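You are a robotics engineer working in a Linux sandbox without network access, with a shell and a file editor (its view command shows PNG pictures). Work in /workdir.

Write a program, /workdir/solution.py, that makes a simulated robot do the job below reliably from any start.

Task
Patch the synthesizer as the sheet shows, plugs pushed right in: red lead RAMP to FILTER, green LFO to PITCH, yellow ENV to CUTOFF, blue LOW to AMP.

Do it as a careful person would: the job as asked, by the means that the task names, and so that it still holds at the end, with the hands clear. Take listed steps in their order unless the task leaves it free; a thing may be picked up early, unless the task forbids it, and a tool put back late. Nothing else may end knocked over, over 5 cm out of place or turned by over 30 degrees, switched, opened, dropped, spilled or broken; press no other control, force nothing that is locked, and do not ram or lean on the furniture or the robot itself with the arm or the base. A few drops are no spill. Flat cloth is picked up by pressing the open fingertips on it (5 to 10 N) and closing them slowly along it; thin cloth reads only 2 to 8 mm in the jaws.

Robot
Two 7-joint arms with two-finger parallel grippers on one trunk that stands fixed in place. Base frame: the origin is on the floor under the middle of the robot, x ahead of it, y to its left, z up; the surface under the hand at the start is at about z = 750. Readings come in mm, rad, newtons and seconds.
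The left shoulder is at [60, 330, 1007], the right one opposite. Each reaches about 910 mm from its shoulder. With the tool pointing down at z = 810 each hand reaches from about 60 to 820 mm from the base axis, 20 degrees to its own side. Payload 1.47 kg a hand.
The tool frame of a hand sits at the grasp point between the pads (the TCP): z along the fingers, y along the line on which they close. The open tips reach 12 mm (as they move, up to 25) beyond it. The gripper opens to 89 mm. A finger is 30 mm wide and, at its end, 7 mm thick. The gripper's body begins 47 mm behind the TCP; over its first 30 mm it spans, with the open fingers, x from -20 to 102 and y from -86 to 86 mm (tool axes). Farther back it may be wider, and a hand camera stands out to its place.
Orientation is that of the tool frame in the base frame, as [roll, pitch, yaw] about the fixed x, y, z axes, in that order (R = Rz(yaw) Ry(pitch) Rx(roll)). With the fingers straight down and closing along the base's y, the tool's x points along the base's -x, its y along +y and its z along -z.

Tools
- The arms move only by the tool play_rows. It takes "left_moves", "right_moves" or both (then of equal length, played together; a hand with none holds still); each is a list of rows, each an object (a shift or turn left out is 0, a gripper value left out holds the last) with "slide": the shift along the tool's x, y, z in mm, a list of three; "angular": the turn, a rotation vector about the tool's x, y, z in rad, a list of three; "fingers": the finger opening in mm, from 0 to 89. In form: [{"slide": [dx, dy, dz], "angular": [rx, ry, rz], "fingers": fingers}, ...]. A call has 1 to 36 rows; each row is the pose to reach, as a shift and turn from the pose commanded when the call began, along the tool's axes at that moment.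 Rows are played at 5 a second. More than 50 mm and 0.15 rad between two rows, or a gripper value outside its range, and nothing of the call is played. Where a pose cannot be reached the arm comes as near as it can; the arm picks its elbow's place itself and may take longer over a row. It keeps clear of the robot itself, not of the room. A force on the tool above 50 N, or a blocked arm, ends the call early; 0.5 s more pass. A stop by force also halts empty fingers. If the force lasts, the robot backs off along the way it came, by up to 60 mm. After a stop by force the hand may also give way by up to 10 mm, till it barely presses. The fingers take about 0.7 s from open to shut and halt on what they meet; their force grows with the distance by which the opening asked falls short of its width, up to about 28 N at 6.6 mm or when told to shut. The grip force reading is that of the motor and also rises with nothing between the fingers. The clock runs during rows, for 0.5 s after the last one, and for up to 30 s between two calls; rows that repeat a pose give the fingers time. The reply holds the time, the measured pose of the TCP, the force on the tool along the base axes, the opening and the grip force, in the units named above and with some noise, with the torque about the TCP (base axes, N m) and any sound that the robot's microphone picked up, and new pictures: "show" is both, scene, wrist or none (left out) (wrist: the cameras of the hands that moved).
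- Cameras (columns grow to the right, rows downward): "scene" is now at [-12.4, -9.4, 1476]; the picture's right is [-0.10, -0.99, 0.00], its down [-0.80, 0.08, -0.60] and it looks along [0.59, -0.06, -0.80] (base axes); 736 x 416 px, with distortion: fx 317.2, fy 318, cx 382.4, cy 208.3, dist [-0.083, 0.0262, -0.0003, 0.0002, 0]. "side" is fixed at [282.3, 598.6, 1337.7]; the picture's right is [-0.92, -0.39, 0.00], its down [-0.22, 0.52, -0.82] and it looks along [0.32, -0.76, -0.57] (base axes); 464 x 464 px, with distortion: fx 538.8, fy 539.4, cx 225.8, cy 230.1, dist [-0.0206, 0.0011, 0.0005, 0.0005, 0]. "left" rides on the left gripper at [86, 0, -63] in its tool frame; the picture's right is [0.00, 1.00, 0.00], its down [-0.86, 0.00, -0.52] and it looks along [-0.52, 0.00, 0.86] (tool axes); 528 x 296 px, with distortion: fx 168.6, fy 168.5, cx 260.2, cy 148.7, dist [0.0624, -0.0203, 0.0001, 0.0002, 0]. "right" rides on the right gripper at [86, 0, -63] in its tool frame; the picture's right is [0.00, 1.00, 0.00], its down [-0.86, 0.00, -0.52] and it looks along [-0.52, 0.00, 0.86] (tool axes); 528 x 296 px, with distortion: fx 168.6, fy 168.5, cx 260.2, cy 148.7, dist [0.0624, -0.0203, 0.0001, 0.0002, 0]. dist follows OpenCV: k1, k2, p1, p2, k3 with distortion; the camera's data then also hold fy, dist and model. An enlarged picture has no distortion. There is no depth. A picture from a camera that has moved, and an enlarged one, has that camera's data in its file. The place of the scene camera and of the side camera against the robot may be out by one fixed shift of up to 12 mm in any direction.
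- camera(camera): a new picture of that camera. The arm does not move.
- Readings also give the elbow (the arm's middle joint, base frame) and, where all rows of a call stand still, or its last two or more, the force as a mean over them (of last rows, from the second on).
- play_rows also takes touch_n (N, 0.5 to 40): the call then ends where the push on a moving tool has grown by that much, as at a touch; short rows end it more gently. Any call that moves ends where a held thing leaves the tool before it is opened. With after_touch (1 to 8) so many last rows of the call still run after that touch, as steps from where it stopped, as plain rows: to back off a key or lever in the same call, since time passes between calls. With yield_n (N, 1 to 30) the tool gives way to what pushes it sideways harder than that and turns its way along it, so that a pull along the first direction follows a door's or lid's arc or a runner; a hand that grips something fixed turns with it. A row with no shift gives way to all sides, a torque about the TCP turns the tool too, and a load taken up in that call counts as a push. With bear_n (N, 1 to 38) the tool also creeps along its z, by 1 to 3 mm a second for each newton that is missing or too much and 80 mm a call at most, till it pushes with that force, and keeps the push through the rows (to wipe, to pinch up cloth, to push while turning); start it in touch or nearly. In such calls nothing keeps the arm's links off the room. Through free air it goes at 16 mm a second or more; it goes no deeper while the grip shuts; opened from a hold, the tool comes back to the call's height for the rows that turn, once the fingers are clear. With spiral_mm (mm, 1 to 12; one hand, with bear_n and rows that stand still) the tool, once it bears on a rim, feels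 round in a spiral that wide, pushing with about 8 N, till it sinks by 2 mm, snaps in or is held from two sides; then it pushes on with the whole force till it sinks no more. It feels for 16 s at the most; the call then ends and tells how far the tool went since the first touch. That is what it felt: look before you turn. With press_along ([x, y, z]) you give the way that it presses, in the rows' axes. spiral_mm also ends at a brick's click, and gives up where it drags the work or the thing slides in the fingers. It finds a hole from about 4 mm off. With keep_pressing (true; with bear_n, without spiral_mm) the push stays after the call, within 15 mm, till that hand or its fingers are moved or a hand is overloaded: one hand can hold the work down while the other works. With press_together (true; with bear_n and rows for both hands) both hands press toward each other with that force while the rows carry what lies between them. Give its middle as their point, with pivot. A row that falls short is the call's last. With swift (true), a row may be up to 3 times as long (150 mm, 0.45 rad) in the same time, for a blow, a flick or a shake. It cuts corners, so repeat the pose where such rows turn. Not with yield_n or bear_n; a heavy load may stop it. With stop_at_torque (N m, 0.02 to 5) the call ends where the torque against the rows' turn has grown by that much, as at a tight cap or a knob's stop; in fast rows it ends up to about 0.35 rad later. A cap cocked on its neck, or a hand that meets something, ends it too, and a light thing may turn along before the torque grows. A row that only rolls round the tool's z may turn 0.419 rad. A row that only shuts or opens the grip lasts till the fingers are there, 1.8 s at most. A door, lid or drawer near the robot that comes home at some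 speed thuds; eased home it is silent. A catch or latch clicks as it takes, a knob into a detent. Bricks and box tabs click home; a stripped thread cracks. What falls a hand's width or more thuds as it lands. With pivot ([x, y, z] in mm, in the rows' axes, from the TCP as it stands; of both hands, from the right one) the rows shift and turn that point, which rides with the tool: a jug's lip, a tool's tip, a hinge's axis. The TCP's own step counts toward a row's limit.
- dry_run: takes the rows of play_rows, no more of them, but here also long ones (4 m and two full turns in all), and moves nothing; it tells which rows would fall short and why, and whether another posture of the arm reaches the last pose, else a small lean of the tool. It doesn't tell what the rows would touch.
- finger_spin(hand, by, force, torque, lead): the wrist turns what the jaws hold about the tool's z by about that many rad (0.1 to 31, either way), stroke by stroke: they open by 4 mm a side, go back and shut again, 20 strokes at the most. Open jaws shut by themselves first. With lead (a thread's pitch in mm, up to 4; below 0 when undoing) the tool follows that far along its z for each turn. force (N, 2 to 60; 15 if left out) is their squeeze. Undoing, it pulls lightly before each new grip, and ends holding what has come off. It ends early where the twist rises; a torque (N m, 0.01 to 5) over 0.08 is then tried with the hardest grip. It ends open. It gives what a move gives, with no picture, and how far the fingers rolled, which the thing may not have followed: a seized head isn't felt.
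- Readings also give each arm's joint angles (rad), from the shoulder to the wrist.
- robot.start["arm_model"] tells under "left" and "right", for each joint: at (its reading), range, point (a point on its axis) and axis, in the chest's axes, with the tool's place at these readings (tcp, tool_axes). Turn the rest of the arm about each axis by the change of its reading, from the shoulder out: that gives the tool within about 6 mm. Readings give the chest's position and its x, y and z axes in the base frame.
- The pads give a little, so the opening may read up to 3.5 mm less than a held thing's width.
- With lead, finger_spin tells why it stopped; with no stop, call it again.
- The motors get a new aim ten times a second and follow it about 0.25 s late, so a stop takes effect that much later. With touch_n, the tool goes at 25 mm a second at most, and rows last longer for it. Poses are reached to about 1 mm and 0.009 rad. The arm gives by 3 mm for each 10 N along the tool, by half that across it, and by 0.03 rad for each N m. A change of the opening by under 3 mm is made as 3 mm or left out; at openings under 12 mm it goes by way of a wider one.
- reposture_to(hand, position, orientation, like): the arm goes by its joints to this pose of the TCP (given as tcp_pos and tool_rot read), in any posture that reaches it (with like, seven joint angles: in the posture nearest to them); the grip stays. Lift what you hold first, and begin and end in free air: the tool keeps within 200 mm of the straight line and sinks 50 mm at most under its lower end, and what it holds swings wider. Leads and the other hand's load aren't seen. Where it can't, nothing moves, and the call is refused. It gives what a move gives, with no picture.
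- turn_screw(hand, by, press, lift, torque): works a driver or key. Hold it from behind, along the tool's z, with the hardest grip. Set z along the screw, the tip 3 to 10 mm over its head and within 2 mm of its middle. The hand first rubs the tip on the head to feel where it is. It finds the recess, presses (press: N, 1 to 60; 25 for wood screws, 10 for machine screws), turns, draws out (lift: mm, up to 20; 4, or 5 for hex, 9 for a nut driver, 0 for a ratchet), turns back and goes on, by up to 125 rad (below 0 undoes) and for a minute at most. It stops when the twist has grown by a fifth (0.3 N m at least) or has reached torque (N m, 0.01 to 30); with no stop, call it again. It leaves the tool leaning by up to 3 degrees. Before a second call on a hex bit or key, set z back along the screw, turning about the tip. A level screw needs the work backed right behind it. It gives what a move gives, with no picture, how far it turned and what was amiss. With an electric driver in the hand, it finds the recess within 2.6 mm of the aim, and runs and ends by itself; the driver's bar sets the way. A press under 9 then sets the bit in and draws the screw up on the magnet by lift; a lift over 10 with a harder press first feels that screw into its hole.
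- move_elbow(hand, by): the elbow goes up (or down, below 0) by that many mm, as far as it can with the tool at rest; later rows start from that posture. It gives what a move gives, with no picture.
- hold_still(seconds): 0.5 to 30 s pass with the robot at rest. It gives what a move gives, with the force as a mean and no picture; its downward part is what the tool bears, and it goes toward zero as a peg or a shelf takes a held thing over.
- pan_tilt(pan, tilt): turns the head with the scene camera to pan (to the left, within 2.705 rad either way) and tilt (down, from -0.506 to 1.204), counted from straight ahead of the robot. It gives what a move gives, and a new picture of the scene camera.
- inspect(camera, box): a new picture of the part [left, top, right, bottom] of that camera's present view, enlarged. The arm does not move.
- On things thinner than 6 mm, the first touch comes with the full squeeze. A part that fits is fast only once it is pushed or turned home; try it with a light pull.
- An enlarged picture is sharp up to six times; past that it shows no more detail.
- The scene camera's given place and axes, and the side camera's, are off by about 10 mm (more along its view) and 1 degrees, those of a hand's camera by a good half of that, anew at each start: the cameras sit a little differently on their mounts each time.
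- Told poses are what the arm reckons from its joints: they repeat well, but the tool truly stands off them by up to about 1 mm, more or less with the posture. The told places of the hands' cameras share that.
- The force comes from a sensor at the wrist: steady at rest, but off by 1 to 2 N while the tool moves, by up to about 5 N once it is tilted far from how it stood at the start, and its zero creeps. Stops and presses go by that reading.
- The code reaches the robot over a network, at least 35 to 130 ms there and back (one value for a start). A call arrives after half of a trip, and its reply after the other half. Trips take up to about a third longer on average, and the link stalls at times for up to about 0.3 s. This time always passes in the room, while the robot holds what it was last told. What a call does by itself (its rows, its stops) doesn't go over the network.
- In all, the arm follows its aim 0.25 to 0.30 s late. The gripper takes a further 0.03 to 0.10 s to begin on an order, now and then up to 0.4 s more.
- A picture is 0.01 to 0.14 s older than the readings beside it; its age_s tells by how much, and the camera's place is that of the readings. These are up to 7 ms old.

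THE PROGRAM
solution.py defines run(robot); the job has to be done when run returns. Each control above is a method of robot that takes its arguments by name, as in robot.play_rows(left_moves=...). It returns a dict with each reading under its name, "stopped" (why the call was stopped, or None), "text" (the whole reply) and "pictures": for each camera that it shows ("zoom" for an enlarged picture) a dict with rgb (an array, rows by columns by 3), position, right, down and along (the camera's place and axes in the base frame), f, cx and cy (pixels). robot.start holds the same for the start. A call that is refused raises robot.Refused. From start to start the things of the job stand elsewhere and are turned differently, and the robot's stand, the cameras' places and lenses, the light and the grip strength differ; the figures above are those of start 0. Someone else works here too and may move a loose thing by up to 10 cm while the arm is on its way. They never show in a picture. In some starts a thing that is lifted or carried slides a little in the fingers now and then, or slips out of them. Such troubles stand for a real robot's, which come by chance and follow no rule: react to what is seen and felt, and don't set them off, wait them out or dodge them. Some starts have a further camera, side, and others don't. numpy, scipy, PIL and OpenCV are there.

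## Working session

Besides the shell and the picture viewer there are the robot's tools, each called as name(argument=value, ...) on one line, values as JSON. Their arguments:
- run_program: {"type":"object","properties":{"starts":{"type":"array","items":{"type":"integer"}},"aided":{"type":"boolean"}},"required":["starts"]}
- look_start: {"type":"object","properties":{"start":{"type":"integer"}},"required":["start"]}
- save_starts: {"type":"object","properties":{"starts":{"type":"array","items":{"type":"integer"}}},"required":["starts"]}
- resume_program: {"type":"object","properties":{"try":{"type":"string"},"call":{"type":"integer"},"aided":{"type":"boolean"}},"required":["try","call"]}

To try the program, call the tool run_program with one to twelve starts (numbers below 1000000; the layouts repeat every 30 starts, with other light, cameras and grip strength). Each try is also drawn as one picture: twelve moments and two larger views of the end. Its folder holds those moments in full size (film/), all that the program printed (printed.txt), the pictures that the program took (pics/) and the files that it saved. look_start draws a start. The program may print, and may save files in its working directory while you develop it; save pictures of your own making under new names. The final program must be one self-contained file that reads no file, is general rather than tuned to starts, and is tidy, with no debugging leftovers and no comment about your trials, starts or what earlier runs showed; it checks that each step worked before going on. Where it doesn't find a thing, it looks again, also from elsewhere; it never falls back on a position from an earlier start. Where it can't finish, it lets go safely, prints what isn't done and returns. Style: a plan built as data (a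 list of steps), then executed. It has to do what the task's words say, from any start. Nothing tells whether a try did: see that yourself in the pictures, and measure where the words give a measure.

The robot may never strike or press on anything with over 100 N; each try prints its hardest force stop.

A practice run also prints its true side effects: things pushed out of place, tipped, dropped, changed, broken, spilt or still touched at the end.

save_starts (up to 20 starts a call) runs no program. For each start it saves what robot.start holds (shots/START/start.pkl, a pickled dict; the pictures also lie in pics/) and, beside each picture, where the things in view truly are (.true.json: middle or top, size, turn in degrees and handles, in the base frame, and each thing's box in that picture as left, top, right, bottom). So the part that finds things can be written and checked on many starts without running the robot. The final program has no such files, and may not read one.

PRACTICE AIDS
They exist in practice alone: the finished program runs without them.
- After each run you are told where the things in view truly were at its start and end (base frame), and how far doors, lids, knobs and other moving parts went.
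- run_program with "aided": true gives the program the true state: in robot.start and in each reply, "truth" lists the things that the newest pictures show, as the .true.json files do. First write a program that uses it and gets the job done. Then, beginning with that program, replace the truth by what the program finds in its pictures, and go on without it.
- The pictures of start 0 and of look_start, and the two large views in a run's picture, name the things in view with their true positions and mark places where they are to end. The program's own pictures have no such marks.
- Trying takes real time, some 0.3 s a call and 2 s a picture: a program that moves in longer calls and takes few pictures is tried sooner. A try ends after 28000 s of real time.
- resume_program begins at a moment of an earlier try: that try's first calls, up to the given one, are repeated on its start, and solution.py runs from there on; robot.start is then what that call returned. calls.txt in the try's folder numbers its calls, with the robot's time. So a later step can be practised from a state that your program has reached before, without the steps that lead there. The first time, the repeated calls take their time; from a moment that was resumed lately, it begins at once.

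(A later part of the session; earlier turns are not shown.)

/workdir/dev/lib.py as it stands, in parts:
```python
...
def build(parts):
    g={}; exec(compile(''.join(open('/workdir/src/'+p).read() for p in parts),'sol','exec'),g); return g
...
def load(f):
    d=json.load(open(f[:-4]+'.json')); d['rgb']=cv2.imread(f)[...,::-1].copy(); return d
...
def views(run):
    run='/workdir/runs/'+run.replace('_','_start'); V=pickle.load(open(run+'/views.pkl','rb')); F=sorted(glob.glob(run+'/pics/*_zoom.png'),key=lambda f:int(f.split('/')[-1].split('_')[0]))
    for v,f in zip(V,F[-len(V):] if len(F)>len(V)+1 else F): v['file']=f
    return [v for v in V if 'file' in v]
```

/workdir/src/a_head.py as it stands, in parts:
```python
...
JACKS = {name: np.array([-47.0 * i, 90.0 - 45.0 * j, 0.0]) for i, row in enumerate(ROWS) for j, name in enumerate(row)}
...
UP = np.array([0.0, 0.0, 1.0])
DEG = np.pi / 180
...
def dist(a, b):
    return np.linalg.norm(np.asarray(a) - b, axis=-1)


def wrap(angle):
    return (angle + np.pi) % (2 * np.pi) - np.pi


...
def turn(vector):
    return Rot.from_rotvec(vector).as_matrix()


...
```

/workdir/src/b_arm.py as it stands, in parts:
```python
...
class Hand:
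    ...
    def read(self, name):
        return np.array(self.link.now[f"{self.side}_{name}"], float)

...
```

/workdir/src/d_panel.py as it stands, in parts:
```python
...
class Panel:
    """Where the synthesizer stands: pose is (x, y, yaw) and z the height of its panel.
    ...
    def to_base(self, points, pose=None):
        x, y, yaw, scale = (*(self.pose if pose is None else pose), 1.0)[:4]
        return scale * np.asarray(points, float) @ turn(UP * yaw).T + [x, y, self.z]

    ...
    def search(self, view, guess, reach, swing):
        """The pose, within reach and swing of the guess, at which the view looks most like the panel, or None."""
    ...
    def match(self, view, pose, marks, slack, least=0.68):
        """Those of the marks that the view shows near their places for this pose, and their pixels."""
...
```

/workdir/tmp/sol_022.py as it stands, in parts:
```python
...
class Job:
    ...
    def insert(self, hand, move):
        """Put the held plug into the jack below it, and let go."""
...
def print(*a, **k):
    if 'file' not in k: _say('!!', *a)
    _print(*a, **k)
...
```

```bash
cd /workdir && cp tmp/sol_022.py solution.py; sed -n 148,156p runs/022_start24/calls.log | cut -c1-200; grep survey runs/022_start24/out.txt | tail -2; python3 - <<'E'
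import sys; sys.path.insert(0,'/workdir/dev')
from lib import *
G=build(['a_head.py','b_arm.py','c_view.py','d_panel.py','e_plugs.py','f_bench.py']); globals().update(G)
v=[v for v in views('022_24') if v['n']==155][0]; pos,rot=v['pose']; p=Panel(); p.pose,p.z=v['panel']
print(pos+rot@v['held'][0], rot@v['held'][1], p.to_base(JACKS['RAMP']), rot[:,1])
E
sed -n 243,254p runs/022_start5/calls.log | sed 's/ q\[[^]]*\]//' | cut -c1-330;  sed -n 100,108p runs/022_start21/calls.log | sed 's/ q\[[^]]*\]//' | cut -c1-330; sed -n 68,76p runs/022_start7/calls.log | sed 's/ q\[[^]]*\]//' | cut -c1-330
```

```text
148 269.5 close_on play_rows r [374.3, -245.2, 777.8] F[-0.3, -0.5, 0.7] op 28.1 0.1 q[ 0.4  0.1 -0.1  2.5 -0.1  0.8 -0.2] {'touch_n': 4.0}  stopped in row 12 (right hand): the force on the tool chang
149 270.5 close_on play_rows r [374.4, -245.0, 778.9] F[-0.1, -0.7, 0.3] op 28.1 0.0 q[ 0.4  0.1 -0.1  2.5 -0.1  0.8 -0.2]    
150 272.1 close_on play_rows r [374.4, -245.0, 778.9] F[-0.3, -0.7, 0.6] op 13.9 27.3 q[ 0.4  0.1 -0.1  2.5 -0.1  0.8 -0.2]    
151 277.2 plug_in play_rows r [387.9, -231.8, 884.7] F[-0.1, -0.5, -0.1] op 13.9 27.6 q[ 0.4 -0.1 -0.1  2.4 -0.1  1.1 -0.2] {'touch_n': 4.0}   
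152 282.1 carry reposture_to r [576.8, -10.0, 943.3] F[-2.1, 1.0, -5.0] op 13.9 27.9 q[ 0.8  1.   0.4  1.  -1.4  2.1  2.2]    
153 282.9 carry play_rows r [576.7, -10.1, 943.0] F[-2.2, 1.0, -5.0] op 13.9 28.1 q[ 0.8  1.   0.4  1.  -1.4  2.1  2.2]    
154 None aim inspect 
155 None aim inspect 
156 287.9 put_down reposture_to r [473.3, 131.1, 888.2] F[0.1, -1.0, 0.1] op 13.9 27.5 q[ 0.7  0.9  0.2  1.  -0.1  1.6  0.3]    
[137 253] survey [ 588.3 -120.3    1.7] 1 r354,-260,35 g401,-55,-12 y418,-283,23 y433,-322,24 b587,-370,0 b585,-411,-4
[166 310] survey [ 588.3 -120.3    1.8] 1 r451,128,-7 g400,-55,-11 y418,-283,23 y432,-322,23 b587,-370,0 b585,-411,-4
[585.79 -30.04 915.91] [-0.  0.  1.] [585.57 -30.36 805.74] [-0.91 -0.41 -0.  ]
243 551.2 carry play_rows r [655.3, -47.1, 944.9] F[-0.6, 0.1, 0.3] op 13.7 27.7    
244 None aim inspect 
245 None aim inspect 
246 555.2 insert play_rows r [655.4, -48.2, 876.7] F[-1.0, 0.2, 0.5] op 13.7 28.3 {'touch_n': 6.0}   
247 556.5 find_hole play_rows r [655.0, -48.0, 870.8] F[-0.6, 0.0, 0.5] op 13.7 27.9 {'touch_n': 4.0}   
248 561.9 find_hole play_rows r [655.5, -48.2, 853.9] F[-0.5, 0.2, 1.3] op 13.7 28.1 {'touch_n': 3.0}  stopped in row 24 (right hand): the force on the tool changed by as much as was asked; the commanded pose now  
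249 579.2 find_hole play_rows r [652.9, -48.4, 852.3] F[1.2, -2.2, 3.1] op 13.7 28.4 {'bear_n': 4.0}   [[-2.5, 0.0, -1.5]]
250 580.3 find_hole play_rows r [652.7, -48.0, 853.1] F[1.8, -1.1, -1.9] op 13.7 27.8    
251 582.2 find_hole play_rows r [656.0, -39.9, 873.8] F[-0.7, 0.3, -0.1] op 12.4 28.4 {'touch_n': 4.0}   
252 586.3 find_hole play_rows r [657.1, -40.7, 863.6] F[-0.5, 0.3, 1.0] op 12.4 27.4 {'touch_n': 3.0}  stopped in row 17 (right hand): the force on the tool changed by as much as was asked; the commanded pose now  
253 587.7 find_hole play_rows r [656.9, -41.9, 860.2] F[-0.6, 0.2, 0.5] op 0.0 22.3 {'bear_n': 4.0}  stopped in row 4 (right hand): the held thing left the tool; the commanded pose is now the measured one [[-0.8, -0.8, -3.2]]
254 589.6 take_stock play_rows r [656.9, -42.0, 860.3] F[-0.9, 0.3, 0.7] op 30.0 0.0    
100 199.2 find_hole play_rows r [590.9, 80.2, 868.0] F[1.2, 0.5, 0.2] op 13.7 27.9 {'touch_n': 4.0}   
101 201.4 find_hole play_rows r [590.6, 79.7, 863.9] F[1.3, 0.4, 1.0] op 13.7 28.0 {'touch_n': 3.0}  stopped in row 8 (right hand): the force on the tool changed by as much as was asked; the commanded pose now l 
102 218.6 find_hole play_rows r [590.4, 74.6, 860.8] F[-0.5, -0.4, 4.8] op 13.7 28.0 {'bear_n': 4.0}   [[-0.1, -5.1, -2.9]]
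103 219.6 find_hole play_rows r [590.9, 74.9, 865.0] F[1.0, 0.8, 0.3] op 13.7 28.1    
104 220.8 find_hole play_rows r [595.9, 75.9, 867.6] F[1.1, 0.6, 0.9] op 13.7 28.2 {'touch_n': 4.0}   
105 223.9 find_hole play_rows r [596.2, 76.0, 861.3] F[1.1, 0.9, 1.7] op 13.7 28.0 {'touch_n': 3.0}  stopped in row 12 (right hand): the force on the tool changed by as much as was asked; the commanded pose now  
106 236.3 find_hole play_rows r [597.0, 72.1, 854.2] F[1.6, 1.3, 2.3] op 13.7 27.9 {'bear_n': 4.0}  stopped in row 4 (right hand): it sank and bears again, or is held from two sides; the commanded pose is now t [[1.1, -3.8, -7.0]]
107 240.3 push_home play_rows r [596.3, 73.7, 823.7] F[0.4, 1.2, 2.1] op 13.7 27.8 {'bear_n': 25}  stopped in row 4 (right hand): it sank and bears again, or is held from two sides; the commanded pose is now t [[-0.2, 0.9, -29.7]]
108 242.9 insert play_rows r [596.4, 73.4, 857.9] F[1.0, 0.4, 0.6] op 13.7 28.1    
68 145.8 find_hole play_rows l [516.7, 37.6, 855.2] F[-0.7, -1.0, -0.6] op 14.0 27.5 {'touch_n': 4.0}  stopped in row 3 (left hand): the force on the tool changed by as much as was asked; the commanded pose now li 
69 147.5 find_hole play_rows l [517.6, 37.2, 852.8] F[-1.7, 0.6, -0.5] op 14.0 27.9 {'touch_n': 3.0}  stopped in row 6 (left hand): the force on the tool changed by as much as was asked; the commanded pose now li 
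70 164.8 find_hole play_rows l [518.6, 42.5, 851.1] F[-3.3, 0.0, 5.1] op 13.5 27.7 {'bear_n': 4.0}   [[0.8, 5.0, -1.9]]
71 165.8 find_hole play_rows l [518.5, 42.9, 853.9] F[-2.8, -1.4, -1.3] op 13.5 27.7    
72 167.4 find_hole play_rows l [520.6, 48.0, 867.9] F[-1.9, 0.7, -0.7] op 13.5 28.1 {'touch_n': 4.0}   
73 170.4 find_hole play_rows l [520.1, 47.3, 861.6] F[-2.1, 0.5, -0.2] op 13.5 27.9 {'touch_n': 3.0}  stopped in row 12 (left hand): the force on the tool changed by as much as was asked; the commanded pose now l 
74 176.5 find_hole play_rows l [520.2, 46.2, 853.9] F[-2.0, 0.3, 0.4] op 14.0 27.8 {'bear_n': 4.0}  stopped in row 4 (left hand): it sank and bears again, or is held from two sides; the commanded pose is now th [[0.1, -1.1, -7.7]]
75 187.8 push_home play_rows l [519.6, 45.5, 847.0] F[-2.4, 0.5, 0.6] op 13.5 27.8 {'bear_n': 25}  stopped in row 4 (left hand): it sank and bears again, or is held from two sides; the commanded pose is now th [[-0.8, -0.7, -6.8]]
76 190.5 insert play_rows l [519.7, 45.9, 881.2] F[-2.3, 0.8, -1.0] op 13.5 27.5    
```

```bash
cd /workdir && cat > tmp/fh.py <<'E'
import sys,re,glob,numpy as np
rows=[]
for d in sorted(glob.glob('/workdir/runs/%s_*'%sys.argv[1])):
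    C={}
    for l in open(d+'/calls.log'):
        m=re.match(r'(\d+) (\S+) (\w+) \w+ \w \[(.*?)\] F\[(.*?)\]',l)
        if m: C[int(m[1])]=(m[3],np.array(eval(m[4])),np.array(eval(m[5])),l)
    for n,ok,v in re.findall(r'\[(\d+) \d+\]   hole (\w+) \[(.*?)\]',open(d+'/out.txt').read()):
        n=int(n); z0=C[n][1][2]-float(v.split()[2]); k=n
        while C.get(k-1,[''])[0]=='find_hole': k-=1
        s=''
        for i in range(k,n+6):
            if i not in C or C[i][0] not in('find_hole','push_home'): break
            l=C[i][3]; z=C[i][1][2]-z0
            if "'touch_n': 3.0" in l: s+=f" T{z:.0f}{'' if 'stopped' in l else '(none)'}"; p=C[i][1]
            elif "'bear_n': 4" in l: s+=f" S{z:.0f}/{np.hypot(*(C[i][1]-p)[:2]):.0f}{'' if 'stopped' in l else 'x'}"
            elif "'bear_n': 25" in l or "'touch_n': 2" in l: s+=f" P{z:.0f}{'!' if 'snap ' in l else ''}"
        rows.append((d.split('start')[1]+':'+str(n),s))
simple=[r for r in rows if re.fullmatch(r' T\d+ S\d+/\d+ P-?\d+!',r[1])]
print(len(simple),' '.join(sorted(r[1].replace(' ','') for r in simple)))
for r in rows:
    if r not in simple: print(*r)
E
python3 tmp/fh.py 022
```

```text
58 T19S13/1P-3! T19S18/0P-3! T19S18/1P-2! T20S12/1P-3! T20S12/2P-2! T20S13/1P-2! T22S12/1P-4! T22S14/1P-1! T23S14/1P-2! T24S12/1P-2! T24S14/3P-2! T24S17/2P-7! T25S12/2P-7! T26S12/1P-2! T26S13/2P-4! T26S14/1P-6! T27S17/3P-6! T27S18/0P-3! T27S18/0P-4! T28S11/2P-3! T28S14/0P-2! T28S18/1P-3! T28S18/1P-3! T28S18/1P-5! T28S18/2P-2! T28S18/2P-8! T28S19/0P-2! T28S19/0P-6! T28S20/0P-3! T28S20/1P-2! T29S16/2P0! T29S18/4P-2! T29S19/1P-1! T29S19/1P-3! T29S19/2P-2! T29S20/1P-0! T29S20/1P-2! T29S21/0P-5! T29S21/1P-4! T30S19/1P-2! T30S19/2P-1! T30S19/2P-3! T30S20/0P-3! T30S20/1P-2! T30S20/1P-4! T30S20/1P-6! T30S22/4P-3! T31S20/1P-1! T31S21/1P1!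 T31S21/2P-2! T31S21/2P-4! T31S22/1P0! T31S22/5P-1! T31S22/5P-1! T31S23/6P-2! T32S20/1P0! T32S21/1P-1! T33S24/3P-2!
13:135  T20 S12/1 P9 P-5!
13:396  T28 S12/0 P10 P1!
18:80  T24 S12/1 P9 P-4!
21:106  T31 S28/5x T29 S22/4 P-9
23:299  T20 S17/4x T23 S18/6x T27 S17/5 P-6!
23:339  T19 S12/2 P9 P2!
3:259  T28 S18/2x T23 S18/4x T21 S20/1 P-4!
3:334  T30 S19/6x T31 S20/7 P-3!
4:170  T19 S18/1x T29 S18/3 P-2!
4:250  T20 S19/3x T31 S21/4 P-1!
4:287  T33 S29/4x T32 S26/1 P13
4:354  T29 S19/1 P2 P1!
4:428  T30 S20/1 P4 P7
4:518  T20 S19/2 P11 P6
4:582  T27 S18/4x T30 S20/6 P-2!
6:164  T25 S12/1 P9 P-3!
6:277  T30 S21/2x T21 S21/1x T26 S20/3x
7:74  T27 S17/2x T20 S18/5x T28 S21/1 P14
9:101  T27 S17/2x T29 S17/7 P-8!
9:180  T18 S16/3x T27 S27/6x T27 S25/6x
9:305  T24 S20/2x T31 S21/5 P-2!
```

```bash
cd /workdir && cat > tmp/lay.py <<'E'
import sys,re,glob,numpy as np
sys.path.insert(0,'/workdir/dev')
from lib import *
G=build(['a_head.py']); globals().update(G)
for d in sorted(glob.glob('/workdir/runs/%s_*'%sys.argv[1])):
    V=[v for v in pickle.load(open(d+'/views.pkl','rb'))]
    laid=None
    for l in open(d+'/out.txt'):
        n=int(l[1:].split()[0])
        if '==' in l: col,jack=l.split()[3:5]; laid=None
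        if ' laid ' in l: laid=np.array(l.split('[')[2].strip(' ]\n').split(),float); nl=n
        if 'carried az' in l: az=l.split()[4]
        if 'inserted' in l and laid is not None:
            out=[]
            for v in ([v for v in V if v['n']>nl and v['tag']=='aim'][0],[v for v in V if v['n']>n][0]):
                (x,y,yaw),z=v['panel']; R=turn(UP*yaw); j=np.array([x,y,z])+R@JACKS[jack]
                ts=[t for t in v['truth'] if t['name']==col+' plug' and dist(t['centre'][:2],j[:2])>20]
                out.append('-' if not ts else f"{((ts[0]['centre']-j)@R)[:2].round()} {wrap((ts[0]['yaw']-90)*DEG-yaw)/DEG:4.0f} t{ts[0]['tilt']}")
            print(f"{d.split('start')[1]:>2}:{n:<3} {jack:6} az{az:>4} plan {((laid-j)@R)[:2].round()} -> {out[1]}")
E
python3 tmp/lay.py 022
```

```text
11:70  FILTER az -83 plan [-222.   35.] -> [-127.    7.] -118 t76
11:140 PITCH  az -83 plan [-222.   35.] -> [-142.  -14.]  -38 t82
11:210 CUTOFF az  90 plan [-214.  -69.] -> [-134.   -4.]   15 t78
11:280 AMP    az  90 plan [-225.   -0.] -> [-206.  -46.]   43 t90
13:70  FILTER az -98 plan [-200.  102.] -> [-92.  36.]  109 t90
13:143 PITCH  az-105 plan [-225.    0.] -> [-284.   19.] -135 t9
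13:320 CUTOFF az  98 plan [-200.  102.] -> [-264.  100.]  121 t70
13:404 AMP    az 105 plan [-201.  102.] -> [-131.  117.]  151 t82
18:88  FILTER az -90 plan [-214.  -70.] -> [-181.  -47.]  -25 t90
18:203 PITCH  az -83 plan [-201. -102.] -> [-176.  -26.]  -37 t90
21:154 FILTER az  53 plan [-214.   70.] -> [-141.   66.]  -15 t84
21:223 PITCH  az -75 plan [-214.  -69.] -> [-155.  -63.]  -10 t82
21:293 CUTOFF az  90 plan [-222.  -35.] -> [-147.    9.]   15 t79
21:393 AMP    az  98 plan [-225.    0.] -> [-52.  29.]   64 t17
23:70  FILTER az -82 plan [-222.   35.] -> [-159.   17.]  -49 t90
23:140 PITCH  az -83 plan [-222.  -35.] -> [-141.  -14.]  162 t82
23:264 CUTOFF az  30 plan [-159.  159.] -> [-151.   67.]   22 t88
23:347 AMP    az 105 plan [-200.  102.] -> [-180.  106.]  -47 t90
24:70  FILTER az -90 plan [-182. -132.] -> [ -61. -143.]  106 t91
 3:70  FILTER az -83 plan [-222.  -35.] -> [-162.  -38.]  -27 t82
 3:140 PITCH  az -83 plan [-222.  -35.] -> [-141.  -15.]  161 t82
 3:224 CUTOFF az  97 plan [-222.   35.] -> [-133.    9.] -139 t90
 3:302 AMP    az  97 plan [-222.   35.] -> [-143.   43.]  158 t82
 4:69  FILTER az -90 plan [-225.    0.] -> [-119.  -14.] -148 t78
 4:139 PITCH  az -90 plan [-222.   35.] -> [-144.   -6.]  -46 t85
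 4:254 CUTOFF az  98 plan [-214.   69.] -> [-161.   38.]  178 t90
 4:400 AMP    az 105 plan [-222.   35.] -> [-137.   35.]  173 t82
 5:70  FILTER az -75 plan [-200. -102.] -> [-162. -109.]    4 t82
 5:154 PITCH  az -68 plan [-200. -102.] -> [-124.  -82.]  -80 t69
 5:223 CUTOFF az  98 plan [-214.  -70.] -> [-130.   11.]   29 t82
 6:69  FILTER az -90 plan [-225.   -0.] -> [-154.  -19.]  -31 t82
 6:172 PITCH  az -82 plan [-200. -102.] -> [-165.  -84.]  176 t82
 6:242 CUTOFF az  98 plan [-214.  -70.] -> [-221.   54.]  179 t82
 6:354 AMP    az  90 plan [-225.    0.] -> [-146.   -7.] -142 t90
 9:70  FILTER az -90 plan [-222.  -35.] -> [-134.  -34.] -123 t76
 9:144 PITCH  az -83 plan [-225.   -0.] -> [-119.  -14.] -110 t70
 9:274 CUTOFF az  98 plan [-200.  102.] -> [-214.  106.]   10 t88
 9:348 AMP    az  97 plan [-225.    0.] -> [-175.    8.]  -21 t82
```

```bash
cd /workdir && grep -c " plug_in play_rows" runs/022_*/calls.log | tr '\n' ' ' | sed 's/runs.022_start//g;s/.calls.log//g'; echo; grep " plug_in play_rows.*stopped" runs/022_*/calls.log | cut -c1-130; echo; grep -h "carry reposture" runs/022_*/calls.log | python3 -c "
import sys,re,numpy as np
F=[(round(float(np.linalg.norm(eval(re.search(r'F(\[.*?\])',l)[1]))),1),l.split()[0]) for l in sys.stdin]; print(len(F),sorted(F)[::-1][:12])"; grep -h REFUSED runs/022_*/out.txt | sed 's/.*refused: //' | cut -c1-70 | sort | uniq -c; grep -h "force on the tool\b.*50\|above 50\|blocked" runs/022_*/calls.log | cut -c1-200
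```

```text
11:4 13:4 18:18 21:3 23:9 24:2 3:9 4:9 5:8 6:5 7:0 9:10 
runs/022_start13/calls.log:266 481.2 plug_in play_rows l [463.3, 20.8, 834.0] F[-1.8, 1.8, 2.8] op 14.1 27.8 q[ 0.6  0.9 -0.5  1.6

145 [(6.8, '174'), (6.4, '173'), (5.5, '152'), (3.3, '89'), (3.2, '59'), (3.1, '58'), (3.1, '128'), (3.0, '89'), (2.6, '90'), (2.6, '160'), (2.6, '129'), (2.5, '59')]
     14 it found no way there; nothing moved
218 532.7 push_home play_rows l [575.6, 65.9, 824.1] F[-2.7, 0.4, 0.7] op 14.1 28.3 q[ 0.6  0.7  0.2  2.  -1.9  1.5  2.7] {'bear_n': 25} snap stopped in row 4 (left hand): the force on the tool passed
```

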